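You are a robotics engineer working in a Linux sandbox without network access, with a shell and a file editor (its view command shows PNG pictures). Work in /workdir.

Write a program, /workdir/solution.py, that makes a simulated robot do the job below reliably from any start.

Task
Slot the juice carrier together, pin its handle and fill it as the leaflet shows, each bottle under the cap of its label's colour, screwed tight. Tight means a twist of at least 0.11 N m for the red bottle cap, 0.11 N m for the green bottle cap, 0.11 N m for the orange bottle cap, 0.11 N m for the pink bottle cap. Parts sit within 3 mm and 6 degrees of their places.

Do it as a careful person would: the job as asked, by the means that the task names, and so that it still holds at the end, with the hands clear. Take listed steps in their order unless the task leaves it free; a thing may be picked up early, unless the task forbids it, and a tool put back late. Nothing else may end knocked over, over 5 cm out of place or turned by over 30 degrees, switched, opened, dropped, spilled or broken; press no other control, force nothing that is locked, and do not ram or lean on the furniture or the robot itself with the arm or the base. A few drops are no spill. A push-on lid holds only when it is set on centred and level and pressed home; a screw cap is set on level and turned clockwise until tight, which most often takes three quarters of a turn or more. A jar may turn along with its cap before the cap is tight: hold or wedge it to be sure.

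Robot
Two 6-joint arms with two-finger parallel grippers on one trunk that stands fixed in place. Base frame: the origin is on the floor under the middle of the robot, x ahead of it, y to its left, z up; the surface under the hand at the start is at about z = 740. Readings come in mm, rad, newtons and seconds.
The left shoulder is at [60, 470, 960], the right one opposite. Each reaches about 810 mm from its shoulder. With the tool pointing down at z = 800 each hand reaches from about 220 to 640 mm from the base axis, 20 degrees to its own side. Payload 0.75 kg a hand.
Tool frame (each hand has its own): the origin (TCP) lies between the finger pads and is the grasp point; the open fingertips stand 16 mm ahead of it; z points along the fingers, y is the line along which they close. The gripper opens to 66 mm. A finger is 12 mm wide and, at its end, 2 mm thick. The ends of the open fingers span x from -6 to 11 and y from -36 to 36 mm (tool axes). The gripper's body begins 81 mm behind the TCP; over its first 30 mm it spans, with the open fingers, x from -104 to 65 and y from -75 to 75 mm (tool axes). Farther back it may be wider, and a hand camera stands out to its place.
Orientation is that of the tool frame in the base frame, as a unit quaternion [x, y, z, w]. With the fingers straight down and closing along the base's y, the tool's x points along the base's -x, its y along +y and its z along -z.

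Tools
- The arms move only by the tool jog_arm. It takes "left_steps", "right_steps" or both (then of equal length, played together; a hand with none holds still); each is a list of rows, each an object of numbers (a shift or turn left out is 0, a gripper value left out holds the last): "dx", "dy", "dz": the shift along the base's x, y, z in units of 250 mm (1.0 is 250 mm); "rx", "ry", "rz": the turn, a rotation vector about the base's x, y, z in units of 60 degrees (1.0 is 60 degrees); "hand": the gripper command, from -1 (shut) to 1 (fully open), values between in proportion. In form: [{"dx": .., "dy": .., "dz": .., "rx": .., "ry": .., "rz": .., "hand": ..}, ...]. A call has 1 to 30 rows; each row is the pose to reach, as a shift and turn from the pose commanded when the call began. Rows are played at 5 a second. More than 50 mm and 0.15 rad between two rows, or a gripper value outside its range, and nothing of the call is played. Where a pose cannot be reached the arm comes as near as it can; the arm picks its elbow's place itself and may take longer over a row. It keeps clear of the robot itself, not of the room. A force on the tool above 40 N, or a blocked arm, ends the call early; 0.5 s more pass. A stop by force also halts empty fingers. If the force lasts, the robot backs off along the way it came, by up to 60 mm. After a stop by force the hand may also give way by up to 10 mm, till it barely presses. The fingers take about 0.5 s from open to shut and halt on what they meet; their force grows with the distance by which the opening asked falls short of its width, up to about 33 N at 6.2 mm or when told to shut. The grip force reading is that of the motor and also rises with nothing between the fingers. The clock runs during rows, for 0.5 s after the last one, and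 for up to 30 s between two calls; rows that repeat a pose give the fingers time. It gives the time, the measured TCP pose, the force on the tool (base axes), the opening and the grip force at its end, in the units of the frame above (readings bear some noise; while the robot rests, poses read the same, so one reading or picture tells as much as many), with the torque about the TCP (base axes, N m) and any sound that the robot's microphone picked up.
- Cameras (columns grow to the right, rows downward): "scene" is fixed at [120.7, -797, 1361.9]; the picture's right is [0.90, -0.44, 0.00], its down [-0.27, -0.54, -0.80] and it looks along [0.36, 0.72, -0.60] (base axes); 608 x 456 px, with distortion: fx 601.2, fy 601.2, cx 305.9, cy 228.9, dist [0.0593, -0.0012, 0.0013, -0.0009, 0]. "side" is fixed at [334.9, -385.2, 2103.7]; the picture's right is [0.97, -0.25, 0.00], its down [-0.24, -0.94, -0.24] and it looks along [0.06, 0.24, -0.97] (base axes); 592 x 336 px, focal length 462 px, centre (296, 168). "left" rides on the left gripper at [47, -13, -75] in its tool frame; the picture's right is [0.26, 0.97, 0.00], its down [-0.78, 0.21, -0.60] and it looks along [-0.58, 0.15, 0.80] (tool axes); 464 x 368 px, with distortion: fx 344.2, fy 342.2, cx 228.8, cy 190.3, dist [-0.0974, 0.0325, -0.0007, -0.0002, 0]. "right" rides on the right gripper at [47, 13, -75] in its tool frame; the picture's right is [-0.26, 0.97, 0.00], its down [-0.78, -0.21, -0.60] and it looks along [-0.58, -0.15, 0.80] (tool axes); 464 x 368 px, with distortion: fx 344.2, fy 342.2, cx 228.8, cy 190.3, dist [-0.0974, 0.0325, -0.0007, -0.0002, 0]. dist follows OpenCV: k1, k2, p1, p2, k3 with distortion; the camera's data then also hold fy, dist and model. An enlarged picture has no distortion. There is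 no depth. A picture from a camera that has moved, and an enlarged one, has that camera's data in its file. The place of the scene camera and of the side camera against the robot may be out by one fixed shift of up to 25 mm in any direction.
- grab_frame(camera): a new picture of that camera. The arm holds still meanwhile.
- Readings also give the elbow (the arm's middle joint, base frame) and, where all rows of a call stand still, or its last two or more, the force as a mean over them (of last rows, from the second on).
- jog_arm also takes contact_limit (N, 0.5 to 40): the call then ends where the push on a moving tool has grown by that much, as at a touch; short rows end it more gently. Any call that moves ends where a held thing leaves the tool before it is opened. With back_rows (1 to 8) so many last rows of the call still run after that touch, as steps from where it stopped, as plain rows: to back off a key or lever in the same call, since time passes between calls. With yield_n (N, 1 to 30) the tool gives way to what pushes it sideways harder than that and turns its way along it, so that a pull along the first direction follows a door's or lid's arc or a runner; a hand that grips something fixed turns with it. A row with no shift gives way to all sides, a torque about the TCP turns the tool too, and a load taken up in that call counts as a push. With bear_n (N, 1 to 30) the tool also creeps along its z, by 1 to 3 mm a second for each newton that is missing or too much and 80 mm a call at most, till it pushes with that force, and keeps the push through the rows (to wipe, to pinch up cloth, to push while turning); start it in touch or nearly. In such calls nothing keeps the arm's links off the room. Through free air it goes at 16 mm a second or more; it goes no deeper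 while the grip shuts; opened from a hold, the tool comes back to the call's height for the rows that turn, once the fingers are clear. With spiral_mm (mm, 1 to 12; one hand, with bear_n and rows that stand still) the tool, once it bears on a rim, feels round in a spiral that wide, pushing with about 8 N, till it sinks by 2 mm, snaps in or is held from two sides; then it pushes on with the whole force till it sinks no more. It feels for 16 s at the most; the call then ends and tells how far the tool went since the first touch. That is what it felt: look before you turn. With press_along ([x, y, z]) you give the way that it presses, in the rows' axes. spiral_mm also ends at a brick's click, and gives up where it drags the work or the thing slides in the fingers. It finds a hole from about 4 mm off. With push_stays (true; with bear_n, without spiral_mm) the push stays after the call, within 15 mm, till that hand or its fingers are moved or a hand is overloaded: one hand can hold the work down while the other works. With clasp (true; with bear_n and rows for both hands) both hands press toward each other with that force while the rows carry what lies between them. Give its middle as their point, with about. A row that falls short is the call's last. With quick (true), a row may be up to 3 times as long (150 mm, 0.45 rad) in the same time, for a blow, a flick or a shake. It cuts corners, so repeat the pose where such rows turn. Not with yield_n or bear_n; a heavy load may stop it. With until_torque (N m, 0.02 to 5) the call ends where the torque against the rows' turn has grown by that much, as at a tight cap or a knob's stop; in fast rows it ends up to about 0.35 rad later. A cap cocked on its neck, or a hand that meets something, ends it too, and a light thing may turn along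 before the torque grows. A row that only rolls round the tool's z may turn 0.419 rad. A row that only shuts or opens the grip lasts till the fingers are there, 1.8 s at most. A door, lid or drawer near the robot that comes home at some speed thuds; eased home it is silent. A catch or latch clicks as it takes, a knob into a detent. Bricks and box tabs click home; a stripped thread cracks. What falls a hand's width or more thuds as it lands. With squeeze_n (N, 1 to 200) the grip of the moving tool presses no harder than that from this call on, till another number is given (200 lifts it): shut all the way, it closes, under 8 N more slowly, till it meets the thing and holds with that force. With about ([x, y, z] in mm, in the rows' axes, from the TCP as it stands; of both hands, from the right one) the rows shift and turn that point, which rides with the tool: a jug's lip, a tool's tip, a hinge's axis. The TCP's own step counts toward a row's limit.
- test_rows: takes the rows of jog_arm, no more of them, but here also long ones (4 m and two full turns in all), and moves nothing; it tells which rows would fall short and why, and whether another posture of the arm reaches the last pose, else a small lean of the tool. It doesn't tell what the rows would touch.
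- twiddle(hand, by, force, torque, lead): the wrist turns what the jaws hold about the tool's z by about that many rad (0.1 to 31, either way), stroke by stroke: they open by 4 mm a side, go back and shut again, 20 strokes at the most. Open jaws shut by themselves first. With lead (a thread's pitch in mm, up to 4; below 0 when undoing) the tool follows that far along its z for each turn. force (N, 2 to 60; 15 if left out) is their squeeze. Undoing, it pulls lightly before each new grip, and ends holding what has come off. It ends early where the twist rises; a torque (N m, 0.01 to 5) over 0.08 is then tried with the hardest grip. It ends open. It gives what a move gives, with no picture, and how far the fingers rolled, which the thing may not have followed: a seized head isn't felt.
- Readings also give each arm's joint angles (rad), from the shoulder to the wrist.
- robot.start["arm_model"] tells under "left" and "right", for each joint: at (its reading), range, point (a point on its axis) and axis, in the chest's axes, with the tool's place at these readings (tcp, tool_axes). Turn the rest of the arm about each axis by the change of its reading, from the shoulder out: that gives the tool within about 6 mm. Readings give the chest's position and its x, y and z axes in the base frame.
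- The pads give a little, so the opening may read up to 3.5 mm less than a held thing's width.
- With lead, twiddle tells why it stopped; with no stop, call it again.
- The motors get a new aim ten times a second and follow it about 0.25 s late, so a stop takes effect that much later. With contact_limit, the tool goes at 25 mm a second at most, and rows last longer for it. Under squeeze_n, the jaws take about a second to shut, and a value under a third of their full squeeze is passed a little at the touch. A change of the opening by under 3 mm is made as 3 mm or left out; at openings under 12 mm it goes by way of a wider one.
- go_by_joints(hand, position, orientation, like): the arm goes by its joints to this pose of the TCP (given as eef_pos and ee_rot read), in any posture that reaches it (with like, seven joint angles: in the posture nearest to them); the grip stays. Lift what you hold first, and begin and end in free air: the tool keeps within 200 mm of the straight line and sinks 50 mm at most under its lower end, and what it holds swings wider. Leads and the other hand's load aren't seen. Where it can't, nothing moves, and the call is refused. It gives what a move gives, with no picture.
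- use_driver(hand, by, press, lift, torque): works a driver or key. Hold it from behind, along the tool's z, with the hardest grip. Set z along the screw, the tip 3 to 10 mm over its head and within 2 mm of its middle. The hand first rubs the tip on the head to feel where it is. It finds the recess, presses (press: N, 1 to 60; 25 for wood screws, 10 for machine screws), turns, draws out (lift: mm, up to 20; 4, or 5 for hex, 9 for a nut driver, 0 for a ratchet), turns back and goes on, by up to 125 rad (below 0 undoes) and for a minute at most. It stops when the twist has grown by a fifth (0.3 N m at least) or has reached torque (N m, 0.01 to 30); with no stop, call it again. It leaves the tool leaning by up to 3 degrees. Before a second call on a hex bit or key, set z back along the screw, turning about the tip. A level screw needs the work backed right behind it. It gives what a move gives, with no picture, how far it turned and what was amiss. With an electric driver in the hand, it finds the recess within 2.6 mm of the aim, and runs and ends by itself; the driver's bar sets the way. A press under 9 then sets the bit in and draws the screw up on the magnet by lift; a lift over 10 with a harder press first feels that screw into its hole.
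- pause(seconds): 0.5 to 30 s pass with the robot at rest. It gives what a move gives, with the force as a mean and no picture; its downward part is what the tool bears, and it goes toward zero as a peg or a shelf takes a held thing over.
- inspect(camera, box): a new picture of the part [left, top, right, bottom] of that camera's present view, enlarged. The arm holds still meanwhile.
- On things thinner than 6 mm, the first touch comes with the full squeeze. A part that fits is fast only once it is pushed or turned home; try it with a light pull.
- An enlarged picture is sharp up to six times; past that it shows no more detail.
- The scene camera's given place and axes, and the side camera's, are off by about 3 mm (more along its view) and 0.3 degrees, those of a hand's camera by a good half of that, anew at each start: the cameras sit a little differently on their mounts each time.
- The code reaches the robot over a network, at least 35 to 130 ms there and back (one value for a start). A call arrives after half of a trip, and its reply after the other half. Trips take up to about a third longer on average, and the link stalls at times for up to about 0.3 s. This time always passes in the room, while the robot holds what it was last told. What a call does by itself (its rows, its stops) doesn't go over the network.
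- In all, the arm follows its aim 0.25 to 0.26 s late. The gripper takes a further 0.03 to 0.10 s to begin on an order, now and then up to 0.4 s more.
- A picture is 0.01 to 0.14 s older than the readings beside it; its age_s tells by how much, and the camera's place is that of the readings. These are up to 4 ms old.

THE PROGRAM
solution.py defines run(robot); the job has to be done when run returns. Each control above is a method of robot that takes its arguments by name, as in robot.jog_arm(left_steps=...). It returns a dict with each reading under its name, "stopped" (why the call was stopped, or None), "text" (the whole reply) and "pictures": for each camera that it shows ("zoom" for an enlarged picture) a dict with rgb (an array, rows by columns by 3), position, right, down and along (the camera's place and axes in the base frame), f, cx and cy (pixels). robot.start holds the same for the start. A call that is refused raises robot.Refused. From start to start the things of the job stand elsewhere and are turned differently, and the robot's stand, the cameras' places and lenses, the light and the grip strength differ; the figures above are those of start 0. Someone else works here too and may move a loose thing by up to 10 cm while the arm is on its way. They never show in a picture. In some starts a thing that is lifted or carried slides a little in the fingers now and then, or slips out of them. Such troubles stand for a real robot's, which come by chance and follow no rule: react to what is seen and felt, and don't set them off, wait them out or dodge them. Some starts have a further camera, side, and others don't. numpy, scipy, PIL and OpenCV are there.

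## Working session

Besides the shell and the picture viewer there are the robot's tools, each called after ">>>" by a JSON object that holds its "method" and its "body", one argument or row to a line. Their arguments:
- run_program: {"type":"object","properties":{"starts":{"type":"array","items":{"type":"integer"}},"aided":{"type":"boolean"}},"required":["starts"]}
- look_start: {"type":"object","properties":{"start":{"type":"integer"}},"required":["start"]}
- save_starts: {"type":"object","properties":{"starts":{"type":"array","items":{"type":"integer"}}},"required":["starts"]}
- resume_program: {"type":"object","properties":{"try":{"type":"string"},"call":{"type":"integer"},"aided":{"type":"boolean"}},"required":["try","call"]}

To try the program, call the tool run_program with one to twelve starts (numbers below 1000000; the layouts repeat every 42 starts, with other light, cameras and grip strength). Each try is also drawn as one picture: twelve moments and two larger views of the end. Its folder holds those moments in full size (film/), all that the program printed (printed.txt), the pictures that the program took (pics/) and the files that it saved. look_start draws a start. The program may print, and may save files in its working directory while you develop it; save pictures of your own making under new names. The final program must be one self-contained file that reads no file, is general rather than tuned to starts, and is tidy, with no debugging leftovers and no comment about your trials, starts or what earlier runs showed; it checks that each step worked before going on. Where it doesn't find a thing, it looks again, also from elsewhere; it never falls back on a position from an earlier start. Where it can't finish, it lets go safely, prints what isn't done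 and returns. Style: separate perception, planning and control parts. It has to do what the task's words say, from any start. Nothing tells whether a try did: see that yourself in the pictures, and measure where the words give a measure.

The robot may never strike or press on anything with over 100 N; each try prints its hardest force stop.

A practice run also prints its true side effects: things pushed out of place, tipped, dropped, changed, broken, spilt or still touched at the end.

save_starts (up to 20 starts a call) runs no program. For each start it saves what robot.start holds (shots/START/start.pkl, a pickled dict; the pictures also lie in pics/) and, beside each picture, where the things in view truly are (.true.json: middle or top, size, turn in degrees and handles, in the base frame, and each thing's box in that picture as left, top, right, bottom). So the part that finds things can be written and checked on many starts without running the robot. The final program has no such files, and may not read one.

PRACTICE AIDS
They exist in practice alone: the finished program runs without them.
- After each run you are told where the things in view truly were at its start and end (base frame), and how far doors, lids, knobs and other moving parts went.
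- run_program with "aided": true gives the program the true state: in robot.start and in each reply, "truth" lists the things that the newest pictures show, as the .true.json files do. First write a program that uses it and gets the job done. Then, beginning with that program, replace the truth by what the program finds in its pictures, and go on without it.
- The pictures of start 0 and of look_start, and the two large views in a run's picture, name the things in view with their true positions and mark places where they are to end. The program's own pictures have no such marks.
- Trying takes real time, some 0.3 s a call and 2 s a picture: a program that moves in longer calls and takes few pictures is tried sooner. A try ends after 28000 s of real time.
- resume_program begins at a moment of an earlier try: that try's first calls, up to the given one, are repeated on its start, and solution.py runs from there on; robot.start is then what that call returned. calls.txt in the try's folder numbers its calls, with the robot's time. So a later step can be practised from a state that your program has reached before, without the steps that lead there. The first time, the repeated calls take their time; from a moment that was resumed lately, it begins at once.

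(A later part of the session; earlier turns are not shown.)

```bash
cd /workdir && cat src/g_skills.py
```

```text
from f_control import *
# ======================================================================== skills

IN_HAND_DOUBT = {'cross': spread([2, .4, 2], [1.2, 2.5, .7]), 'side': spread([2, .4, 2], [1.2, 2.5, .7]),
                 'handle': spread([2, .4, 2], [1, 2, .7]), 'pin': spread([1.5, .4, 1.2], [1, 1.5, 1]),
                 'bottle': spread([1.5, .4, 2], [1.2, 3, 0]), 'cap': spread([1.5, .4, 1.5], [2, 3, 0])}
FLOOR_DOUBT = spread([3, 3, 1.2], [.2, .2, 2])
# How things may sit in the carrier: the twists to try, and the doubt that is then left.
SEATS = {'board': ([0, 0, steps(14, 2) + 8, 0, steps(.09, .03), 0], spread(2, 2)),
         'pin': ([steps(12, 1.5), 0, 0, steps(.3, .1), 0, 0], spread([2, .3, .3], [8, 1, .7])),
         'bottle': ([steps(4, 2), steps(4, 2), 0, 0, 0, 0], spread([2, 2, .7], 0)),
         'cap': ([steps(8, 2), steps(8, 2), steps(4, 2), 0, 0, 0], spread([2.5, 2.5, 1.5], [2, 2, 0])),
         'upright': ([steps(8, 2), steps(8, 2), 0, 0, 0, 0], spread([2.5, 2.5, .3], 0))}
INTERLOCKED = 19.0      # how far a board may stand proud for its notches to guide it the rest of the way
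RUN_DOWN = 600 * DEG    # the turn that takes a cap down its thread with some to spare
TIGHT = .11             # N m that a cap has to take
WRING = .28             # N m at which a stroke is ended
SQUASH = .7             # how far a pressed cap and the fingertips give


class Worker:
    """Both arms and the cameras at work on a scene."""

    def __init__(self, robot):
        self.link, self.calibration = Link(robot), Calibration()
        self.arms = {side: Arm(self.link, side, self.calibration) for side in SIDES}
        self.eyes = Eyes(self.link, self.arms, self.calibration)
        self.scene = None
        self.busy = None            # the arm that is over the table

    @property
    def chains(self):
        return self.calibration.chains

    def busy_with(self, thing):
        """The arm that holds a thing, if any."""
        return next((arm for arm in self.arms.values() if arm.held is thing), None)

    def obstacles(self, arm):
        if self.scene:
            return self.scene.solids([arm.held])
        leaflet = SHAPES['leaflet'].hulls[0].corners * [1, 3, 1]
        return [block((150, 900), (-700, 700), (TABLE, TABLE + 145), 50), Hull.round(apply(flat(575, 0), leaflet), 50)]

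    # -------------------------------------------------------------------- travel

    def go(self, arm, q):
        """Takes an arm to joint angles by a clear way, once the other one is at rest."""
        if self.busy not in (None, arm):
            self.retire()
        parts = gripper(arm.width) + ([h.moved(arm.in_hand) for h in arm.held.shape.hulls] if arm.held else [])
        if not np.isfinite(q).all():
            raise Trouble('a pose is out of reach')
        corners = plan_route(arm.chain, arm.q, q, parts, self.obstacles(arm), arm.rest)
        if corners is None:
            raise Trouble('there is no clear way for the hand')
        self.busy = arm
        stopped = corners and arm.travel(corners, 28 if arm.held else 42)
        if stopped:
            raise Trouble(f'the {arm.side} arm was stopped on its way: {stopped}')
        self.resume(arm)

    def hover(self, arm, T, opening):
        """Takes the open hand to a pose."""
        if self.busy not in (None, arm):
            self.retire()
        near = self.busy and clearance(gripper(max(opening, arm.width)), arm.T, self.obstacles(arm)) < 4
        if not near:
            arm.grip(opening)
        self.go(arm, arm.chain.solve(T))
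        if near:
            arm.grip(opening)

    def retire(self):
        """Folds the arm that is over the table back to its rest."""
        if self.busy:
            self.go(self.busy, self.busy.rest)
            self.busy = None

    def draw_back(self, arm, distance=APPROACH):
        """Pulls the empty hand back along its fingers, as far as the arm's reach allows."""
        start = arm.chain.tool(arm.target)
        for back, up in ((distance, 0), (distance * .7, 0), (distance * .3, distance * .5), (0, distance * .6)):
            T = shift(Z * up) @ start @ shift(0, 0, -back)
            if np.isfinite(arm.chain.solve(T)).all():
                arm.glide(between(start, T, .3), 4, free=False)
                arm.glide(T, 12, free=False)
                break
        self.resume(arm)

    def resume(self, arm):
        """Gets an arm that has been stopped back in step with the robot's aim, once it is in free air."""
        if not arm.in_step and not arm.held and clearance(gripper(arm.width), arm.T, self.obstacles(arm)) > 8:
            arm.jump(arm.q)
            note('resumed', DEV['t'], arm.miss(arm.chain.tool(arm.target)))  #dbg

    # -------------------------------------------------------------------- looking closely

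    def views_of(self, arm, points, but=(), margin=12):
        return [self.eyes.snap(arm.side)] + self.eyes.close_ups(points, self.scene.screens(but), margin)

    def sight(self, arm, thing):
        """Looks at a thing from where the hand is; gives its pose as this arm sees it, or None."""
        model, others = model_of(thing), self.scene.screens([thing])
        views = self.views_of(arm, thing.points(), [thing])
        fit = locate(views, model, others)
        colour = colour_at(views, model, fit.T, others) if thing.loose else 1
        dump(self, f'sight {thing}', views, [fit], [model.T], colour=colour)  #dbg
        return fit.T @ inv(model.T) @ thing.T if fit.match > MATCH[thing.kind] and colour > .3 else None

    def sight_load(self, arm, host, goal):
        """Looks at the held thing and the host that it is to go into; gives the host's pose as this arm sees it."""
        thing, carrier = arm.held, host and self.scene.carrier
        T = arm.T @ arm.in_hand
        views = self.views_of(arm, np.vstack([thing.points(T), thing.points(goal)]), [thing, host])
        others = self.scene.screens([thing, carrier])

        def fitted(T, at):
            fits = [Fit(thing.shape, T, IN_HAND_DOUBT[thing.kind])]
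            if carrier:
                fits.append(Fit(carrier.shape, at, spread([2.5, 2.5, 1.2], [.3, .3, 1.2])))
            align(views, fits, others, 4)
            return fits

        fits = fitted(T, carrier and carrier.T)
        if fits[0].match < .88 or carrier and fits[1].match < MATCH['floor'] + .15:
            pads = apply(inv(arm.in_hand), [PAD, 0, TIP - 6])
            slid = seek(views, thing.shape, T, [steps(8, 2), 0, steps(10, 2), 0, steps(.3, .04), 0],
                        self.scene.screens([thing]), pads)
            again = fitted(slid, carrier and locate(views, carrier, others + thing.hulls(slid)).T)
            note('again', *[f.match for f in fits + again], untwist(inv(T) @ again[0].T))  #dbg
            fits = [b if b.match > a.match + .06 else a for a, b in zip(fits, again)]
        dump(self, f'load {thing}', views, fits, [T] + ([carrier.T] if host else []))  #dbg
        if fits[0].match < .4:
            raise Trouble(f'the {thing} is not where it was in the hand')
        arm.in_hand = inv(arm.T) @ fits[0].T
        if not host:
            return None
        if fits[1].match < MATCH['floor'] - .05:
            raise Missing(carrier)
        seen = fits[1].T @ inv(carrier.T) @ host.T
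        self.scene.move_carrier(levelled(carrier, fits[1].T))
        if host is not carrier:
            fits[1] = Fit(host.shape, seen, spread([1.5, 1.5, 1], [.6, .6, 0]))
            align(views, fits, self.scene.screens([thing, host]), 3)
            dump(self, f'host {host}', views, fits[1:], [seen])  #dbg
            seen = fits[1].T if fits[1].count > 25 and fits[1].match > MATCH[host.kind] else seen
            host.T = levelled(host, seen)
        return seen

    def seating(self, arm, thing, upright=False):
        """Looks how a thing sits in the carrier, or only where it stands if it is known to be upright.

        Gives the carrier's pose as this arm sees it, and the thing's pose against the carrier.
        """
        carrier = self.scene.carrier
        views = self.views_of(arm, thing.points(), [thing], 60 if upright else 12)
        others = self.scene.screens([thing, carrier])
        base = locate(views, carrier, others + thing.hulls())
        if base.match < MATCH['floor'] - .05:
            dump(self, f'no carrier {thing}', views, [base], [carrier.T])  #dbg
            raise Missing(carrier)
        axes, doubt = SEATS['upright' if upright else 'board' if thing.kind in BOARDS else thing.kind]
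        if upright:
            base = Fit(SHAPES['empty'], flat(*base.T[:2, 3], yaw_of(base.T), base.T[2, 3]), FLOOR_DOUBT)

        def fitted(T):
            pair = [Fit(thing.shape, T, doubt), copy.copy(base)]
            align(views, pair, others, 2.5)
            return pair

        expected = base.T @ (thing.bound_for if thing.kind in BOARDS else inv(carrier.T) @ thing.T)
        sought = seek(views, thing.shape, expected, axes, others + [h.moved(base.T) for h in carrier.shape.hulls])
        fit, base = max(map(fitted, [sought, expected][:1 + (thing.kind in BOARDS)]), key=lambda pair: pair[0].match)
        dump(self, f'seat {thing}', views, [fit, base], [thing.T, carrier.T])  #dbg
        self.scene.move_carrier(levelled(carrier, base.T))
        others += carrier.hulls(base.T)
        if fit.match < MATCH[thing.kind] - .1 or thing.kind in LOOSE and not shows_colour(views, thing, fit.T, others):
            raise Missing(thing)
        T = carrier.T @ inv(base.T) @ fit.T
        thing.T = levelled(thing, T) if upright else T
        return base.T, inv(base.T) @ fit.T

    # -------------------------------------------------------------------- taking and putting

    def close_in(self, arm, T, first=None):
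        """Brings the open fingers down their own axis to a pose; they may first make for another one beside it."""
        for back in (28, 16, 8, 3, 0) if first is None else (28, 16, 13, 8, 3, 0):
            there = (T if first is None or back < 16 else first) @ shift(0, 0, -back)
            arm.glide(there, 6 if back > 10 else 3)
            if back == 16:
                arm.settle(there, 1.0, 2, T[:3, 2])
            if (there[:3, 3] - arm.T[:3, 3]) @ T[:3, 2] > (9 if back > 16 else 5):
                arm.glide(T @ shift(0, 0, -APPROACH), free=False)
                raise Trouble('the fingers met something on their way in')
        arm.settle(T, .9, 2)
        note('close_in miss', arm.miss(T) @ T[:3, :3])  #dbg

    def take(self, thing, plan):
        """Picks a thing up; False if it is no longer where it was."""
        arm = self.arms[plan.side]

        def tool(T, lean):
            return T @ plan.likeness @ leant(thing.kind, plan.grip, lean)

        self.hover(arm, tool(thing.T, plan.lean) @ shift(0, 0, -APPROACH), plan.opening)
        seen = self.sight(arm, thing)
        if seen is None:
            return False
        thing.T, thing.lost_at = resting(thing, seen), None
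        self.close_in(arm, tool(seen, plan.lean))
        if plan.lean.any() and thing.kind in BOARDS:
            arm.glide(tool(seen, plan.lean / 4), 5, opening=10)
        arm.grip(0)
        note('width', arm.width)  #dbg
        off = untwist(plan.grip @ inv(arm.T) @ seen @ plan.likeness)
        thing.T = thing.T @ plan.likeness
        if not arm.holds(span_of(thing.kind, plan.grip)):
            raise Missing(thing)
        closing = np.abs(plan.grip[:3, 1])
        arm.held, arm.in_hand = thing, inv(plan.grip) @ twist(off * np.r_[1 - closing, closing])
        start = arm.chain.tool(arm.target)
        arm.glide(shift(Z * 12) @ start, 3, free=False)
        arm.glide(shift(Z * 25) @ start, 7)
        return True

    def advance(self, arm, way, mouth, stop, circle=0.0, stray=np.inf):
        """Moves the held thing along its way till it is there or held up; gives the distance that is left.

        It may go in circles through the mouth, so as to find it, and may stop where it is pushed astray.
        """
        outward = unit(way(1)[:3, 3] - way(0)[:3, 3])

        def left():
            return arm.miss(way(0)) @ outward

        def held_up():
            lag, aside = left() - distance, np.linalg.norm(arm.miss(way(left())))
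            return lag > 7 or lag > 4 and before - left() < 2 or aside > stray and distance < mouth - 2

        distance = before = left()
        while distance > stop and not held_up():
            before = left()
            if circle and distance < mouth + 2.5:
                side = unit(np.cross(outward, Z if abs(outward[2]) < .7 else X))
                turns = [circle * min(1, k / 3, (22 - k) / 3) * rot(outward * k * .9) @ side for k in range(1, 23)]
                tools = [shift(off) @ way(d) for off, d in zip(turns, np.linspace(mouth, mouth - 5, len(turns)))]
                arm.follow(arm.chain.solve(np.array(tools)), False, exact=True)
                distance, circle = mouth - 5, 0
            else:
                distance = max(distance - (3 if distance > mouth - 11 else 5), stop)
                arm.glide(way(distance), 2, free=distance > mouth + 1.5)
            if distance > mouth - 6 or distance <= stop or left() - distance > 2: note('   adv', distance, left(), arm.miss(way(left())))  #dbg
        return left()

    def press(self, arm, force):
        """Pushes down with a force that grows and eases off again."""
        for share in (.5, 1, 0):
            arm.follow([arm.target] * 2, False, -Z * force * share)

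    def put(self, plan, berth, host):
        """Brings the held thing into its berth, which rides with a host or else is on the table."""
        arm = self.arms[plan.side]
        thing = arm.held
        place = inv(host.T) @ plan.goal if host else None
        goal = plan.goal

        def way(distance):
            return goal @ berth.offset(distance) @ plan.turn @ inv(arm.in_hand)

        def look():
            nonlocal goal
            seen = self.sight_load(arm, host, goal)
            goal = seen @ place if host else goal

        def interlock():
            """Works a board's notches down; drawn far back, a board that has jammed would take others along."""
            for _ in range(4):
                look()
                arm.settle(way(berth.throat), 1.0, 2, Z)
                if self.advance(arm, way, berth.throat, plan.short, stray=4.2) < max(plan.short + 4.5, INTERLOCKED):
                    return True
                note('jam')  #dbg
                arm.glide(way(berth.throat), 2, free=False)
            return False

        def shaft():
            return bare_shaft(self.eyes.snap(arm.side), arm.T @ arm.in_hand)

        def enter(attempt):
            if host or attempt:
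                arm.glide(way(berth.mouth + 6), 5)
                look()
            pinning = host and thing.kind == 'pin'
            bare = pinning and shaft()
            arm.glide(way(berth.mouth + 4), 4)
            arm.settle(way(berth.mouth + 4), .7, 3, unit(way(1)[:3, 3] - way(0)[:3, 3]))
            circle = min(attempt + pinning, 2) * 1.3 if host else 0
            left = self.advance(arm, way, berth.mouth, max(plan.short, berth.throat), circle)
            if berth.throat and left < berth.throat + 7 and interlock():
                return True
            if pinning:
                look()
                sunk = bare - shaft()
                left = -(inv(goal) @ arm.T @ arm.in_hand)[0, 3] - PIN_CAUGHT if sunk > 5.5 - attempt / 2 else np.inf
                note('pin off', (inv(goal) @ arm.T @ arm.in_hand)[:3, 3], 'sunk', sunk)  #dbg
            if left > plan.short + 4.5:
                arm.glide(way(berth.mouth + 8), 4, free=False)
            return left <= plan.short + 4.5

        self.go(arm, arm.chain.solve(way(berth.distances[-1])))
        try:
            look()
            if not any(enter(attempt) for attempt in range(5)):
                raise Trouble(f'the {thing} does not go in')
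        except Trouble:
            if arm.held:
                arm.glide(way(berth.distances[-1]), 4, free=False)
            raise
        if not plan.short and thing.kind != 'pin':
            self.press(arm, 4)
        T = arm.T @ arm.in_hand
        thing.T = goal @ plan.turn if host else flat(*T[:2, 3], yaw_of(T), goal[2, 3])

    def put_back(self, arm):
        """Returns the held thing to where it was taken from."""
        home = arm.held.T @ inv(arm.in_hand)
        self.go(arm, arm.chain.solve(shift(Z * 25) @ home))
        arm.settle(shift(Z * 20) @ home)
        self.advance(arm, lambda height: shift(Z * height) @ home, 14, 0)
        self.let_go(arm)

    def let_go(self, arm):
        arm.grip(arm.span + 6)
        arm.held = None
        self.draw_back(arm)

    def get_clear(self, keep=False):
        """Brings the working hand out of whatever it was at; what it holds, it keeps or puts back."""
        arm = self.busy
        if arm and arm.held and not keep:
            self.put_back(arm)
        elif arm and not arm.held:
            if arm.width > arm.opening + 1.5:
                arm.grip(arm.width + 7)
            if clearance(gripper(arm.width), arm.T, self.obstacles(arm)) < 15:
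                self.draw_back(arm)
        self.retire()

    # -------------------------------------------------------------------- pushing, squeezing, turning

    def tap(self, arm, path):
        """Presses a board down with the shut fingertips."""
        self.hover(arm, path[0], 0)
        arm.glide(path[1], 6)
        self.advance(arm, lambda distance: shift(0, 0, distance) @ path[2], 3, -12)
        self.press(arm, 8)
        arm.glide(path[0], 6, free=False)

    def squeeze(self, arm, pin, place, choice, above):
        """Pushes a pin home between the fingers, the far one on the back of the fork.

        Once that finger is past the top of the fork it closes up to it, which leaves the other one more room.
        The fingertips keep above the pin's axis, so as to let its end out; gives how far above they had best be.
        """
        def tool(span, height):
            return carrier @ squeezing(place, choice, FORK_Y - span / 2, height)

        carrier = self.scene.carrier.T
        self.hover(arm, tool(59, APPROACH), 66)
        carrier, at = self.seating(arm, pin)
        span = FORK_Y - at[1, 3] + PIN_HEAD / 2
        note('span', span)  #dbg
        through = PIN_HEAD + PIN_SHAFT
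        if span > through + 3:
            self.close_in(arm, tool(np.clip(2 * span - 54, span, 67), -2), tool(min(span, 60), -2))
            arm.glide(tool(through, -2), 2, free=False, opening=through - 5, squeeze_n=30)
            arm.grip(through - 5, 30)
            note('squeezed', arm.width)  #dbg
            arm.grip(arm.width + 9)
        else:
            arm.grip(through + 9)
            self.close_in(arm, tool(through - 4, above))
        for _ in range(2):
            arm.glide(tool(through - 4, above), 3)
            arm.settle(tool(through - 4, above), .8, 2)
            arm.grip(PIN_SPAN - 7, 30)
            excess = arm.width - PIN_SPAN
            note('squeezed', arm.width, above, arm.miss(tool(through - 4, above)))  #dbg
            arm.grip(through + 7)
            above += 1.2 * np.sign(excess) * (abs(excess) > 1.6)
            if excess < 1.6:
                break
        self.draw_back(arm)
        pin.T = self.scene.carrier.T @ place @ rolled(place, PIN_ROLL)
        return above

    def roll(self, arm, pin, place, path):
        """Takes a pin by its head, rolls it square and moves it right home; the path is given against the carrier."""
        self.hover(arm, self.scene.carrier.T @ path[0], 24)
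        carrier, at = self.seating(arm, pin)
        grip = inv(place @ rolled(place, PIN_ROLL)) @ path[2]
        off = untwist(inv(place) @ at)
        roll = np.clip(off[3] * np.sign(place[0, 3]), 8 * DEG, 28 * DEG)
        note('roll', off)  #dbg
        self.close_in(arm, carrier @ place @ shift(np.clip(off[0], -4, 0), 0, 0) @ rolled(place, roll) @ grip)
        arm.grip(0)
        note('width', arm.width)  #dbg
        arm.glide(carrier @ place @ grip, 8, free=False)
        arm.grip(20)
        self.draw_back(arm)
        pin.T = self.scene.carrier.T @ place

    def swing(self, arm, axis, grip, start, end, step=7 * DEG, **options):
        """Carries a grip round an upright axis from one yaw to another."""
        yaws = np.linspace(start, end, int(abs(end - start) / step) + 2)
        tools = np.array([flat(*axis[:2], yaw, axis[2]) @ grip for yaw in np.r_[yaws, end]])
        return arm.follow(arm.chain.solve(tools), **options)

    def grip_cap(self, arm):
        arm.grip(0)
        if not arm.holds(THICKNESS['cap']):
            raise Trouble('the fingers missed the cap')

    def run_down(self, arm, plan, axis, turn):
        """Turns a cap by its rim, stroke by stroke, pressing the bottle on its floor."""
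        start, end, lowest = plan.start, plan.start - plan.sweep, axis[2] - 3.5
        self.close_in(arm, flat(*axis[:2], (start + end) / 2, axis[2]) @ plan.rim)
        for stroke in range(round(turn / plan.sweep)):
            self.swing(arm, axis, plan.rim, end if stroke else (start + end) / 2, start)
            self.grip_cap(arm)
            self.swing(arm, axis, plan.rim, start, end, free=False, push=-Z * 9)
            arm.follow([arm.target] * 2, False)
            arm.grip(RIM_OPENING)
            axis = np.r_[axis[:2], max(axis[2] - THREAD * plan.sweep, lowest)]
            spy_cap(self, arm, f'rim {stroke}')  #dbg
        self.swing(arm, axis, plan.rim, end, (start + end) / 2)
        self.draw_back(arm)

    def nudge(self, arm, plan, axis, goal):
        """Lifts a bottle a little by its cap, which is at an axis, and sets it down with its foot at a goal."""
        tool = flat(*axis[:2], plan.start - plan.sweep / 2, axis[2]) @ plan.rim
        self.close_in(arm, tool)
        self.grip_cap(arm)
        foot = axis - Z * CAP_DOWN
        arm.in_hand = shift(apply(inv(arm.T), foot) * [1, 0, 1])
        arm.held = Thing('cap', shift(foot))
        there = pose(tool[:3, :3], np.r_[goal[:2], foot[2]]) @ inv(arm.in_hand)
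        try:
            arm.glide(shift(Z * 10) @ tool, 3, free=False)
            arm.glide(shift(Z * 10) @ there, 3)
            arm.glide(shift(Z * 2) @ there, 2)
            arm.settle(shift(Z * 2) @ there, .7, 2, Z)
            arm.settle(shift(Z * 2) @ there, 1.1, 4, Z, 3)
            note('nudge miss', arm.miss(shift(Z * 2) @ there), 'by', goal[:2] - axis[:2])  #dbg
        except Missing:
            raise Trouble('the bottle slipped out of the fingers') from None
        finally:
            arm.held = None
            arm.grip(RIM_OPENING)
        self.draw_back(arm)
        spy_cap(self, arm, 'nudged')  #dbg

    def wring(self, arm, plan, grip, axis, push):
        """One stroke with the fingertips pressed on a cap's top, which pins the bottle to its floor.

        Gives the height of the cap, the twist (N m) that the wrist met, and how far the hand was drawn back.
        """
        sweep = min(plan.sweep, 36 * DEG)
        start = plan.start - (plan.sweep - sweep) / 2

        def tool(yaw, up=0):
            return flat(*axis[:2], yaw, axis[2] + up) @ grip

        arm.glide(tool(start + 5 * DEG, 7), 12)
        arm.glide(tool(start, 4), 4)
        arm.settle(tool(start, 4), .8, 2, Z)
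        idle = arm.twist
        arm.glide(tool(start), 2, free=False)
        if arm.follow([arm.target] * 7, False, np.outer([.2, .4, .6, .8, .9, 1, 1], push)):
            return self.draw_back(arm, 30)
        height = axis[2] + arm.miss(tool(start))[2]
        stopped = self.swing(arm, axis, grip, start, start - sweep, 3 * DEG, free=False, push=push, exact=True,
                             until_torque=WRING)
        met = WRING if stopped and 'torque' in stopped else idle - arm.twist
        yaw = yaw_of(arm.T @ inv(grip))
        drawn = -arm.miss(tool(yaw)) @ rot(Z * yaw)[:, 0]
        note('   wring', height, idle, met, stopped and stopped[:50], 'drawn', drawn, arm.miss(tool(yaw)), np.array(self.link.readings[arm.side + '_ft_force']))  #dbg
        arm.glide(tool(yaw, 7), 2.5, free=False)
        return height, met, drawn

    def tighten(self, arm, plan, bottle, cap, towards):
        """Wrings a cap till it sinks no more and resists.

        A hand that is drawn back or forth bears more on one fingertip, and is rocked so as to even that out.
        """
        arm.grip(TOP_OPENING)
        force, rock, level, heights, twists = 18.0, .8 * DEG, None, [], []
        for _ in range(14):
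            seen = self.sight(arm, cap)
            if seen is None:
                raise Trouble(f'the {cap} is not to be seen on its bottle')
            cap.T[:2, 3] = bottle.T[:2, 3] = seen[:2, 3]
            level = level or seen[2, 3]
            result = self.wring(arm, plan, rocked(plan.top, rock), np.r_[seen[:2, 3], level], (.2 * towards - Z) * force)
            spy_cap(self, arm, f'top {force} {level:.1f} rock {rock / DEG:.1f}')  #dbg
            if result is None:
                force -= .7
                continue
            height, met, drawn = result
            heights.append(height)
            twists.append(met)
            level += np.clip(height + SQUASH - level, -1.5, 1.5)
            rock = np.clip(rock + np.clip(.2 * drawn, -1.2, 1.2) * DEG, -3 * DEG, 4 * DEG)
            steady = len(heights) > 3 and np.mean(heights[-4:-2]) - np.mean(heights[-2:]) < .3
            if steady and np.sort(twists[-8:])[-2] > TIGHT + (.05 if len(twists) < 8 else 0):
                return self.draw_back(arm, 30)
        raise Trouble(f'the {cap} does not get tight')

    def drag(self, plan):
        """Slides the carrier over the table, with its weight eased; False if it is not where it should be."""
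        arm, carrier = self.arms[plan.side], self.scene.carrier
        self.hover(arm, carrier.T @ plan.grip @ shift(0, 0, -APPROACH), plan.opening)
        seen = self.sight(arm, carrier)
        if seen is None:
            return False
        self.close_in(arm, seen @ plan.grip)
        arm.grip(0)
        note('width', arm.width)  #dbg
        hold = inv(levelled(carrier, seen)) @ arm.T

        def reached():
            return levelled(carrier, arm.T @ inv(hold))

        site = aim = plan.sites[-1]
        eased = shift(2 * Z)
        stopped = arm.follow(arm.chain.solve(eased @ np.concatenate([plan.sites, [site]]) @ hold), False)
        for _ in range(2):
            note('drag', stopped, untwist(inv(site @ hold) @ arm.T))  #dbg
            aim = aim @ inv(reached()) @ site
            if stopped or alike(reached(), site, 3, 2) or not alike(aim, site, 20, 10) \
                    or not np.isfinite(arm.chain.solve(eased @ aim @ hold)).all():
                break
            stopped = arm.glide(eased @ aim @ hold, 4, free=False)
        arm.glide(reached() @ hold, 3, free=False)
        self.press(arm, 4)
        note('dragged', stopped, untwist(inv(site @ hold) @ arm.T))  #dbg
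        self.scene.move_carrier(reached())
        arm.grip(plan.opening)
        self.draw_back(arm)
        seen = self.sight(arm, carrier)
        if seen is not None:
            self.scene.move_carrier(levelled(carrier, seen))
        return seen is not None
```

```bash
cd /workdir && cat src/f_control.py
```

```text
from e_plan import *
# ======================================================================== control


class Trouble(Exception):
    """A step did not work out."""


class OutOfReach(Trouble):
    """A step cannot be done where the carrier stands."""


class Missing(Trouble):
    """A thing is not where it should be."""

    def __init__(self, thing):
        super().__init__(f'the {thing} is not where it should be')
        self.thing = thing


class Link:
    """The robot and its latest readings."""

    def __init__(self, robot):
        self.robot, self.readings = robot, robot.start

    def ask(self, name, **arguments):
        try:
            return getattr(self.robot, name)(**arguments)
        except self.robot.Refused as refusal:
            raise Trouble(f'the robot refused {name}: {refusal}') from None

    def call(self, name, **arguments):
        self.readings = self.ask(name, **arguments)
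        return self.readings

    def picture(self, camera, box=None):
        if box is None:
            return self.ask('grab_frame', camera=camera)['pictures'][camera]
        return self.ask('inspect', camera=camera, box=box)['pictures']['zoom']


class Arm:
    """Moves one arm.  Each joint's command leads its target by what sag and friction take away."""

    SAG = np.array([0, 2.6, 2.2, 11, 8, 0]) * 1e-3              # rad per N m of weight
    PLAY = np.array([1.5, 0, 0, 2.5, 3, 3]) * 1e-3              # rad lost to friction
    PLAY_GAIN = np.array([0, 1.8, 1.7, 2, 2, 0]) * 1e-3         # and more of it per N m of weight
    SOFTNESS = np.array([4, 5.8, 5.8, 24, 13, 40]) * 1e-3       # rad per N m of load
    FINEST = np.array([.6, .7, .8, 1.5, 1.5, 3]) * 1e-3         # smaller moves are left out
    TRIFLE = np.array([2, 4, 4, 0, 0, 0]) * 1e-3                # smaller moves back are left to other joints

    def __init__(self, link, side, calibration):
        self.link, self.side, self.calibration = link, side, calibration
        self.learnt, self.heading, self.bias = np.zeros((2, 6)), np.zeros(6), np.zeros(6)
        self.target = self.aim = self.rest = self.q
        self.sent = NOMINAL[side].tool(self.aim)
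        self.in_step = False                # whether the robot's own aim is known exactly
        self.held, self.in_hand, self.opening = None, None, self.width

    @property
    def chain(self):
        return self.calibration.chains[self.side]

    @property
    def q(self):
        return NOMINAL[self.side].joints_read(self.link.readings, self.side)

    @property
    def T(self):
        return self.chain.tool(self.q)

    @property
    def width(self):
        return self.link.readings[self.side + '_gripper_width']

    @property
    def twist(self):
        """The moment about the tool's z, friction and all."""
        return self.link.readings[self.side + '_moment'] @ self.T[:3, 2]

    @property
    def span(self):
        """The width of what the fingers hold."""
        return span_of(self.held.kind, inv(self.in_hand))

    def holds(self, span):
        """Whether the shut fingers are as far apart as a thing of that width keeps them."""
        return abs(self.width - span + 1) < 3.5

    def lead(self, q):
        weight = self.chain.weight(q)
        learnt = self.learnt.mean(0) + self.heading * (self.learnt[1] - self.learnt[0]) / 2
        return self.bias - self.SAG * weight + self.heading * (self.PLAY + self.PLAY_GAIN * np.abs(weight)) + learnt

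    def jump(self, q):
        """Goes through free air by the robot's own planning, after which its aim is known."""
        aim = q - self.SAG * self.chain.weight(q) + self.learnt.mean(0)
        T = NOMINAL[self.side].tool(aim)
        self.link.call('go_by_joints', hand=self.side, position=T[:3, 3].tolist(),
                       orientation=Rotation.from_matrix(T[:3, :3]).as_quat().tolist(), like=np.insert(q, 2, 0).tolist())
        self.heading, self.bias = np.zeros(6), np.zeros(6)
        self.target, self.aim, self.sent, self.in_step = q, aim, T, True

    def send(self, poses, opening=None, **options):
        """Plays commanded poses; returns why the robot stopped, if it did."""
        path = []
        for A, B in zip([self.sent] + poses, poses):
            count = int(max(gap(A, B) / 48, np.linalg.norm(untwist(inv(A) @ B)[3:]) / .145)) + 1
            path += [between(A, B, (k + 1) / count) for k in range(count)]
        hand = {} if opening is None else {'hand': float(np.clip(opening / 33 - 1, -1, 1))}
        self.opening = self.opening if opening is None else opening
        for first in range(0, len(path), 30):
            rows = [np.r_[(T[:3, 3] - self.sent[:3, 3]) / 250, rotvec(T[:3, :3] @ self.sent[:3, :3].T) / (60 * DEG)]
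                    for T in path[first:first + 30]]
            rows = [dict(zip(('dx', 'dy', 'dz', 'rx', 'ry', 'rz'), row.tolist()), **hand) for row in rows]
            reply = self.link.call('jog_arm', **{self.side + '_steps': rows}, **options)
            self.sent = path[first + len(rows) - 1]
            if reply['stopped']:
                self.target = self.aim = self.q
                self.sent, self.in_step = NOMINAL[self.side].tool(self.aim), False
                self.heading, self.bias = np.zeros(6), .85 * self.SAG * self.chain.weight(self.aim)
            if self.held and opening is None and not self.holds(self.span):
                lost, self.held = self.held, None
                lost.home = levelled(lost, self.T) if lost.loose else lost.home
                raise Missing(lost)
            if reply['stopped']:
                return reply['stopped']
        return None

    @property
    def focus(self):
        """The point that matters most, against the tool: the fingertips, or the leading end of what they hold."""
        if not self.held:
            return shift(PAD, 0, TIP - 6)
        return self.in_hand @ shift((PIN_HEAD / 2 + PIN_SHAFT) * (self.held.kind == 'pin'), 0, 0)

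    def miss(self, T):
        """How far the focus is from where a tool pose would have it."""
        return (self.T @ self.focus - T @ self.focus)[:3, 3]

    def sparing(self, at, q):
        """Joint angles that do for q without turning a heavy joint back by a trifle, which it does badly."""
        change, frozen = q - at, np.zeros(6, bool)
        for _ in range(3):
            stuck = (change * self.heading < 0) & (np.abs(change) < self.TRIFLE)
            if not stuck.any():
                break
            frozen |= stuck
            J = self.chain.jacobian(q, (self.chain.tool(q) @ self.focus)[:3, 3]) * np.repeat([1, 70], 3)[:, None]
            change = np.zeros(6)
            change[~frozen] = np.linalg.lstsq(J[:, ~frozen], J @ (q - at), rcond=None)[0]
        return at + change

    def follow(self, joints, free=True, push=0.0, exact=False, **options):
        """Goes through joint angles.  In free air the arm learns from where it ends; in touch it may push."""
        if not np.isfinite(joints).all():
            raise Trouble('a pose is out of reach')
        start = at = self.q if free else self.target
        poses = []
        for q, force in zip(joints, np.zeros((len(joints), 3)) + push):
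            q = q if exact else self.sparing(at, q)
            moves = np.abs(q - at) > self.FINEST
            at, self.heading = np.where(moves, q, at), np.where(moves, np.sign(q - at), self.heading)
            self.aim = np.where(moves, q + self.lead(q), self.aim)
            load = self.chain.jacobian(q)[:3].T @ force / 1000
            poses.append(NOMINAL[self.side].tool(self.aim + self.SOFTNESS * load))
        self.target = at
        stopped = self.send(poses, **options)
        if free and not stopped:
            q = self.q
            miss = self.aim - q - self.lead(q)
            share = np.where((q - start) * self.heading > .0015, .7, miss * self.heading > 0)
            self.learnt[(self.heading > 0).astype(int), np.arange(6)] += share * miss
            self.learnt = self.learnt.clip(-.02, .02)
        return stopped

    def travel(self, corners, step):
        """Goes along straight lines in joint space and slows down towards the end."""
        line = [self.q]
        for q in corners:
            line += list(joint_line(self.chain, line[-1], q, step))
        ending = [line[-1] + share * (line[-2] - line[-1]) for share in (.45, .15, 0, 0)]
        return self.follow(line[1:-1] + ending)

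    def glide(self, T, step=10.0, free=True, **options):
        """Goes along a straight line to a tool pose."""
        start = self.T if free else self.chain.tool(self.target)
        count = int(max(gap(start, T), 200 * np.linalg.norm(untwist(inv(start) @ T)[3:])) / step) + 1
        poses = np.array([between(start, T, min(k / count, 1)) for k in range(1, count + 2)])
        return self.follow(self.chain.solve(poses), free, **options)

    def settle(self, T, tolerance=.7, tries=3, across=None, degrees=.9):
        """Corrects the pose till the focus is within a tolerance, or only across a direction."""
        for _ in range(tries):
            miss = self.miss(T) if across is None else np.cross(self.miss(T), across)
            if np.linalg.norm(miss) < tolerance and np.linalg.norm(untwist(inv(T) @ self.T)[3:]) < degrees * DEG:
                break
            self.glide(T)

    def grip(self, opening, squeeze=200):
        return self.send([self.sent] * 3, opening, squeeze_n=squeeze)


class Eyes:
    """Takes pictures and works out where their cameras were and what of the robot they show."""

    def __init__(self, link, arms, calibration):
        self.link, self.arms, self.calibration = link, arms, calibration
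        self.wide = {camera: View(picture, camera) for camera, picture in link.readings['pictures'].items()
                     if camera in ('scene', 'side')}

    def posture(self):
        return {side: (arm.q, arm.width) for side, arm in self.arms.items()}

    def place(self, view):
        view.T = self.calibration.camera_pose(view.camera, view.given, view.joints)
        view.doubt = spread(0, 0) if view.camera in SIDES else spread(1.2, .05)
        view.blockers = []
        for side, (q, width) in view.posture.items():
            chain = self.calibration.chains[side]
            if side == view.camera:
                view.blockers += [finger.moved(chain.tool(q)).grown(1) for finger in fingers(width)]
            else:
                view.blockers += [hull.grown(1.5) for hull in arm_solids(chain, q, width)]
        return view

    def snap(self, camera, box=None):
        view = View(self.link.picture(camera, box), camera, self.arms[camera].q if camera in SIDES else None)
        view.posture = self.posture()
        if camera in self.wide:
            if box is None:
                self.wide[camera] = view
            view.white = self.wide[camera].balance()
        return self.place(view)

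    def overview(self):
        return [self.snap(camera) for camera in list(self.wide)]

    def close_ups(self, points, others=(), margin=12.0):
        """Enlarged pictures of points, from each fixed camera that sees a fair part of them."""
        views = []
        for camera, wide in self.wide.items():
            wide.posture = self.posture()
            if self.place(wide).sees(points, others).mean() > .15:
                pixels = wide.pixels(points)
                low, high = pixels.min(0), pixels.max(0)
                half = (high - low) / 2 + margin * wide.scale(points.mean(0))
                half = wide.size * np.clip((half / wide.size).max(), 1 / 12, .5)
                middle = np.clip((low + high) / 2, half, wide.size - half)
                views.append(self.snap(camera, [int(v) for v in np.r_[middle - half, middle + half]]))
        return views
```

```bash
cd /workdir && cat src/d_find.py
```

```text
from c_vision import *
# ======================================================================== perception: finding things

WORK_AREA = ((170, 820), (-600, 420))
# The least share of its edges that a thing has to show.
MATCH = {'floor': .72, 'cross': .65, 'side': .65, 'handle': .65, 'pin': .55, 'bottle': .5, 'fallen': .5, 'cap': .5}


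def grid(xs, ys, step, yaws=(0,)):
    """Places (x, y, yaw) all over a rectangle."""
    axes = [np.arange(low, high + .01, step) for low, high in (xs, ys)]
    return np.stack(np.meshgrid(*axes, yaws, indexing='ij'), -1).reshape(-1, 3)


def around(T, reach):
    return [(centre - reach, centre + reach) for centre in T[:2, 3]]


def mirrored(*points):
    return [(x * s, y * t, z) for x, y, z in points for s in (1, -1) for t in (1, -1)]


def both_sides(*points):
    return [(x, y * s, z) for x, y, z in points for s in (1, -1)]


def template(kind, colour=None):
    """Patches of (colour, weight, points) that tell a thing; round things face the camera with their x."""
    return {
        'floor': [('brown', 1, [(26, 0, DECK)] + mirrored((88, 54, DECK), (26, 54, DECK), (66, 25, DECK))),
                  ('brown', -1, mirrored((118, 30, DECK), (70, 86, DECK), (20, 86, DECK)))],
        'rack': [('red', .6, [(0, 34, 45)] + [(x, y, 52) for x in (-50, 0, 50) for y in (17, 51)]),
                 ('wood', .2, [(x, y, 60) for x in (-26, 26) for y in (-85, -51, -17)]),
                 ('wood', .2, [(x, 85, z) for x, z in ((-50, 80), (50, 80), (0, 90), (0, 135))]),
                 ('red', -.5, [(x, y, 50) for x in (-85, 85) for y in (17, 51)])],
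        'bottle': [(colour, 1, [(16, 0, 72), (19, 0, 63), (19, 0, 10)] + both_sides((10, 11, 72), (13, 13, 62))),
                   (colour, -.5, both_sides((0, 28, 30), (0, 28, 65)) + [(32, 0, 0)]),
                   ('vivid', -.7, [(0, 0, BOTTLE_TOP), (13, 0, 89)])],
        'fallen': [(colour, 1, [(x, 0, 26) for x in (20, 14, 25, -38, -32)] + both_sides((16, 10, 26), (-36, 10, 26))),
                   (colour, -.5, [(-64, 0, 19)] + both_sides((20, 34, 19), (-30, 34, 19))),
                   ('vivid', -.7, [(42, 0, 21), (46, 0, 21)])],
        'cap': [(colour, 1, [(0, 0, CAP_TOP)] + mirrored((8, 8, CAP_TOP)) + [(15, 0, 6)]),
                (colour, -1.3, both_sides((0, 23, 8), (18, 18, 0), (-17, 17, CAP_TOP)) + [(-24, 0, CAP_TOP)])],
        'pin': [('red', 1, [(0, 0, 8)] + mirrored((3, 3, 10))),
                ('red', -1.3, both_sides((0, 18, 8), (14, 14, 0), (-14, 14, 16)) + [(-20, 0, 16)])],
        'shaft': [('wood', 1, [(x, 0, 8) for x in (24, 16, 20, 28, 32, 35)]),
                  ('wood', -1, both_sides((20, 8, 8), (30, 8, 8)))],
        'stranger': [('vivid', 1, [(0, 0, z) for z in (50, 10, 30, 70, 85)]),
                     ('vivid', -.3, both_sides((0, 32, 30), (0, 34, 70)))],
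    }[kind]


def patch_points(places, points, eye=None):
    """Points of a patch at each of many places; given an eye, the patch faces it."""
    x, y, yaw = places.T[:, :, None]
    if eye is not None:
        yaw = np.arctan2(eye[1] - y, eye[0] - x)
    u, v, z = np.array(points, float).T
    return np.stack(np.broadcast_arrays(x + u * np.cos(yaw) - v * np.sin(yaw),
                                        y + u * np.sin(yaw) + v * np.cos(yaw), TABLE + z), -1)


def votes(views, places, patches, others=(), facing=False, sceptic=.7):
    """How well the colours at each place bear a template out, over the views that show the place."""
    def colours(view, rows, colour, points):
        return view.colour(colour, patch_points(places[rows], points, view.T[:3, 3] if facing else None)).mean(1)

    everywhere, (colour, _, points) = np.arange(len(places)), patches[0]
    hints = sum(colours(view, everywhere, colour, points[:1]) for view in views)
    rows = np.flatnonzero(hints > min(1.2, .2 * len(views)))
    total, count = np.zeros(len(places)), np.full(len(places), sceptic)
    for view in views:
        first = patch_points(places[rows], points[:1], view.T[:3, 3] if facing else None)[:, 0]
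        seen = rows[view.sees(first, others)]
        total[seen] += sum(weight * colours(view, seen, name, patch) for name, weight, patch in patches)
        count[seen] += 1
    return total / count


def peaks(places, scores, least, apart, most):
    """The best places that lie apart from each other, with their scores."""
    found, scores = [], scores.copy()
    while len(found) < most and len(scores) and scores.max() > least:
        best = scores.argmax()
        found.append((places[best], scores[best]))
        scores[np.linalg.norm(places[:, :2] - places[best, :2], axis=1) < apart] = -1
    return found


def solids(things, but=()):
    return [hull for thing in things if thing not in but for hull in thing.hulls()]


def levelled(thing, T):
    """The pose of a thing that stands upright on what it stood on before."""
    return flat(*T[:2, 3], yaw_of(T), thing.T[2, 3])


def resting(thing, T):
    """The pose of a thing that was seen at rest; only a board can rest askew, and only a bottle on its side."""
    return T if thing.kind in BOARDS or lean_of(T) > 1 else levelled(thing, T)


def model_of(thing):
    """A thing as it is fitted to pictures: a bottle that has fallen over is a shape of its own."""
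    if thing.kind != 'bottle' or lean_of(thing.T) < 1:
        return thing
    middle, axis = (thing.T @ inv(LYING))[:2, 3], thing.T[:3, 2]
    return Thing('fallen', flat(*middle, np.arctan2(axis[1], axis[0]), TABLE + 19), thing.colour)


def refine(views, thing, others, reach=4.0):
    """Fits a thing that stands on the table to the edges near it; returns how well it matches."""
    turns = 0 if thing.kind in ROUND else reach * 1.5
    fit = Fit(thing.shape, thing.T, spread([reach, reach, .5], [0, 0, turns]))
    align(views, [fit], others, reach)
    thing.T = levelled(thing, fit.T)
    return fit.match


def best_fitting(views, candidates, others, least):
    """Refines each candidate and gives the one that matches best, or None."""
    matches = [refine(views, thing, others) for thing in candidates]
    return candidates[np.argmax(matches)] if matches and max(matches) > least else None


def nearest_views(views, point, others, count=8):
    """The views that show a point, the sharpest first."""
    return sorted((v for v in views if v.sees(point[None], others)[0]), key=lambda v: -v.scale(point))[:count]


def find_floor(views, area=WORK_AREA, yaws=np.arange(12) * 15 * DEG):
    """Rough pose of the floor by its colour, up to half a turn, or None."""
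    places = grid(*area, 10, yaws)
    found = peaks(places, votes(views, places, template('floor'), sceptic=.2), .25, 100, 1)
    return flat(*found[0][0]) if found else None


def fit_floor(view, T):
    """The bare floor, near a pose, as one picture shows it to a camera that may be well out; or None."""
    shape, fits = SHAPES['floor'], []
    view.doubt = spread(0, 0)
    for rough in (False, True):
        if rough:
            T = find_floor([view], around(T, 110), yaw_of(T) + steps(.25, .08))
            if T is None:
                break
            T = seek([view], shape, T, [steps(24, 4), steps(24, 4), 0, 0, 0, steps(.16, .04)])
        near = T
        for lean in (0, steps(.08, .04)):
            near = seek([view], shape, near, [steps(7.5, 1.5), steps(7.5, 1.5), steps(4, 4), 0, 0, steps(.03, .015)])
            near = seek([view], shape, near, [steps(4.5, 1.5), steps(4.5, 1.5), steps(8, 4), lean, lean, 0])
            fits.append(Fit(shape, near, spread(10, 3)))
            align([view], fits[-1:], reach=4)
            if fits[-1].match > .92:
                return fits[-1]
    return max((fit for fit in fits if fit.match > .6), key=lambda fit: fit.match, default=None)


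def label_side(views, T, others):
    """Positive where the floor's bright label is on its -y face, negative where it is on the other."""
    total, count = 0.0, 1.0
    middle = [(x, -68.3, z) for x in np.arange(-24, 37, 4) for z in (5.5, 8, 10.5)]
    ends = [(x * s, -68.3, z) for x in (52, 62, 72, 82) for s in (-1, 1) for z in (5.5, 8, 10.5)]
    for way, face in ((1, T), (-1, T @ spin(Z * np.pi))):
        for view in views:
            centre = apply(face, middle).mean(0)
            height = -face[:3, 1] @ unit(view.T[:3, 3] - centre) * view.scale(centre) * DECK
            patches = [p[view.sees(p, others)] for p in (apply(face, middle), apply(face, ends))]
            if height > 4 and min(map(len, patches)) > 10:
                label, wood = (np.median(sample(view.image[..., 1], view.pixels(p))) for p in patches)
                weight = min(height / 10, 1)
                total, count = total + weight * way * np.clip((label - wood) / .2 - 1, -1, 1), count + weight
    return total / count


def find_rack(views, others):
    """The rack and its boards in their order, or None."""
    loaded = SHAPES['rack']
    for kind, place in RACK_PLACES:
        loaded = loaded.plus(SHAPES[kind], place)
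    places = grid(*WORK_AREA, 12, np.arange(24) * 15 * DEG)
    candidates = []
    for place, _ in peaks(places, votes(views, places, template('rack'), others), .25, 40, 3):
        views = nearest_views(views, np.r_[place[:2], TABLE + 60], others)
        T = seek(views, loaded, flat(*place), [steps(20, 4), steps(20, 4), 0, 0, 0, steps(.2, .04)], others)
        candidates.append(Thing('rack', T, shape=loaded))
    rack = best_fitting(views, candidates, others, .7)
    return rack and [Thing('rack', rack.T)] + [Thing(kind, rack.T @ place) for kind, place in RACK_PLACES]


def find_leaflet(views, others):
    shape, candidates = SHAPES['leaflet'], []
    for y in (-200, -60, 80, 220):
        T = seek(views, shape, flat(690, y), [steps(150, 10), steps(80, 10), 0, 0, 0, steps(.15, .05)], others)
        T = seek(views, shape, T, [steps(12, 3), steps(12, 3), 0, 0, 0, steps(.04, .02)], others)
        candidates.append(Thing('leaflet', T))
    return best_fitting(views, candidates, others, .6)


def find_table(views, things):
    """The x of the table's front edge and the y of its left edge; where unseen, as far as things stand."""
    corners = np.vstack([apply(thing.T, thing.shape.corners) for thing in things if thing.kind != 'leaflet'])
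    (front, _, _), (_, left, _), (x, y, _) = corners.min(0), corners.max(0), np.median(corners, 0)
    edges, others = [], solids(things)
    for axis, places in enumerate([grid((front - 200, front), (y, y), 4),
                                   grid((x, x), (left, left + 200), 4, [-np.pi / 2])]):
        bands = [patch_points(places, [(u, v, 0) for v in np.arange(-200, 201, 40)]) for u in (10, -10)]
        total, count = 0, 1.0
        for view in views:
            seen = np.all([view.sees(band.reshape(-1, 3), others).reshape(band.shape[:2]) for band in bands], 0)
            inner, outer = (view.colour('plain', band) for band in bands)
            total, count = total + (seen * (inner - outer)).sum(1), count + seen.sum(1)
        score = np.convolve(total / count, np.ones(5) / 5, 'same')
        edges.append(places[score.argmax(), axis] if score.max() > .25 else (front, left)[axis])
    return edges


def find_pin(views, place, others):
    """The pin whose head lies at a place, turned the way that its shaft shows."""
    places = np.c_[np.tile(place[:2], (72, 1)), np.arange(72) * 5 * DEG]
    shaft = votes(views, places, template('shaft'), others)
    candidates = []
    for yaw in places[shaft.argmax(), 2] + np.arange(4) * np.pi / 2:
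        T = flat(*place[:2], yaw, TABLE + 8)
        T = seek(views, SHAPES['pin'], T, [steps(4.5, 1.5), steps(4.5, 1.5), 0, 0, 0, steps(.3, .05)], others)
        candidates.append(Thing('pin', T))
    return best_fitting(views, candidates, others, 0)


def find_fallen(views, place, colour, others):
    """The bottle that lies at a place, one way round or the other."""
    candidates = []
    for yaw in place[2] + np.array([0, np.pi]):
        T = flat(*place[:2], yaw, TABLE + 19)
        T = seek(views, SHAPES['fallen'], T, [steps(12, 3), steps(9, 3), 0, 0, 0, steps(.3, .06)], others)
        candidates.append(Thing('fallen', T, colour))
    return best_fitting(views, candidates, others, 0)


def find_loose(views, kind, colour, others, area=WORK_AREA):
    """The likeliest bottle, cap or pin that is on the table within an area, and how sure it is."""
    places = grid(*area, 6, np.arange(16) * np.pi / 8) if kind == 'fallen' else grid(*area, 4)
    scores = votes(views, places, template(kind, colour), others, kind != 'fallen')
    likely = np.flatnonzero(scores > .25)
    for hull in others:
        scores[likely[hull.distance(np.c_[places[likely, :2], np.full(len(likely), TABLE + 8)]) < 7]] = 0
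    best = None, 0.0
    for place, score in peaks(places, scores, .25, 25, 3):
        near = nearest_views(views, np.r_[place[:2], TABLE + (70 if kind == 'bottle' else 12)], others, 6)
        if kind == 'fallen':
            thing = find_fallen(near, place, colour, others)
        else:
            thing = find_pin(near, place, others) if kind == 'pin' else Thing(kind, flat(*place), colour)
        sure = score * refine(near, thing, others) if thing and near else 0
        if sure > best[1]:
            best = thing, sure
    return best


def find_again(views, thing, others, area):
    """The pose of a loose thing that has gone astray, or None; one camera alone cannot tell that a bottle lies."""
    found, sure = find_loose(views, thing.kind, thing.colour, others, area)
    note('sure', sure)  #dbg
    if thing.kind == 'bottle':
        fallen, surer = find_loose(views, 'fallen', thing.colour, others, area)
        note('fallen?', surer)  #dbg
        if surer > max(sure, .42):
            return fallen.T @ LYING if len({view.camera for view in views}) > 1 else None
    return found.T if sure > .42 else None


def colour_at(views, thing, T, others):
    """How well the colours at a place bear a loose thing out."""
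    place = np.r_[T[:2, 3], yaw_of(T)]
    return votes(views, place[None], template(thing.kind, thing.colour), others, thing.kind != 'fallen', .01)[0]


def shows_colour(views, thing, T, others):
    """Whether the top of a cap or of a pin's head, or the shoulder of a bottle, has its colour at a pose."""
    spots = {'cap': ring(8, CAP_TOP), 'pin': ring(4, 8), 'bottle': ring(16.5, 73, 24)}
    points, others = apply(T, spots[thing.kind]), list(others) + thing.hulls(T)
    hues = [thing.colour] if thing.colour in ('green', 'orange') else ['red', 'pink']
    shares = [sum(view.colour(hue, points[seen]).mean() for hue in hues)
              for view in views if (seen := view.sees(points, others)).sum() > 2]
    note('top colour', thing, *shares)  #dbg
    return max(shares, default=1) > .25


def bare_shaft(view, T):
    """How much of a pin's bright shaft shows before it ends or goes into a hole."""
    lengths = np.arange(7, PIN_SHAFT + 4)
    light = sample(view.image[..., 1], view.pixels(apply(T, [(PIN_HEAD / 2 + x, 0, 1.5) for x in lengths])))
    return lengths[(light[:-3] - light[3:]).argmax()] + 1.5


def find_askew(views, board, others):
    """Fits a board that has fallen back into the rack and stands higher at one end, or leans."""
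    T = seek(views, board.shape, board.T, [steps(36, 4), steps(4, 4), steps(6, 3) + 4, steps(.2, .1), steps(.24, .06), 0],
             others)
    T = seek(views, board.shape, T, [steps(4, 2), steps(2, 2), steps(4, 2), steps(.08, .04), steps(.04, .02),
                                     steps(.03, .03)], others)
    fit = Fit(board.shape, T, spread(2.5, 2))
    align(views, [fit], others, 3)
    return fit


def locate(views, thing, others, reaches=(4.5, 16)):
    """Fits a thing near where it was last seen, seeking farther only while it matches badly."""
    leans = 1.2 if thing.kind in BOARDS or thing.kind in ROUND and not thing.loose else .3
    doubt = spread([3, 3, 1.2], [leans, leans if thing.kind in ROUND else .3, 0 if thing.kind in ROUND else 2])
    best = None
    for reach in reaches:
        T = thing.T
        for span in [span for span in (reach, 16, 4.5) if span <= reach][reach in (16, 4.5):]:
            step, turn = max(span / 14, min(span / 3, 3)), 0 if thing.kind in ROUND else min(span / 100, .7)
            turns = steps(turn, step / 90) if reach > 5 else 0
            T = seek(views, thing.shape, T, [steps(span, step), steps(span, step), 0, 0, 0, turns], others)
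        fit = Fit(thing.shape, T, doubt)
        align(views, [fit], others, 3)
        if best is None or fit.match > best.match + .04:
            best = fit
        if best.match > MATCH[thing.kind] + (.2 if thing.kind in BOARDS else .15):
            return best
    return max(best, find_askew(views, thing, others), key=lambda fit: fit.match) if thing.kind in BOARDS else best


def find_strangers(views, things):
    """Other upright things, which only have to be kept clear of."""
    places, others = grid(*WORK_AREA, 6), solids(things)
    points = np.c_[places[:, :2], np.full(len(places), TABLE + 12)]
    places = places[np.min([hull.distance(points) for hull in others], 0) > 30]
    scores = votes(views, places, template('stranger'), others, facing=True, sceptic=1.2)
    return [Thing('stranger', flat(*place)) for place, _ in peaks(places, scores, .62, 55, 8)]
```

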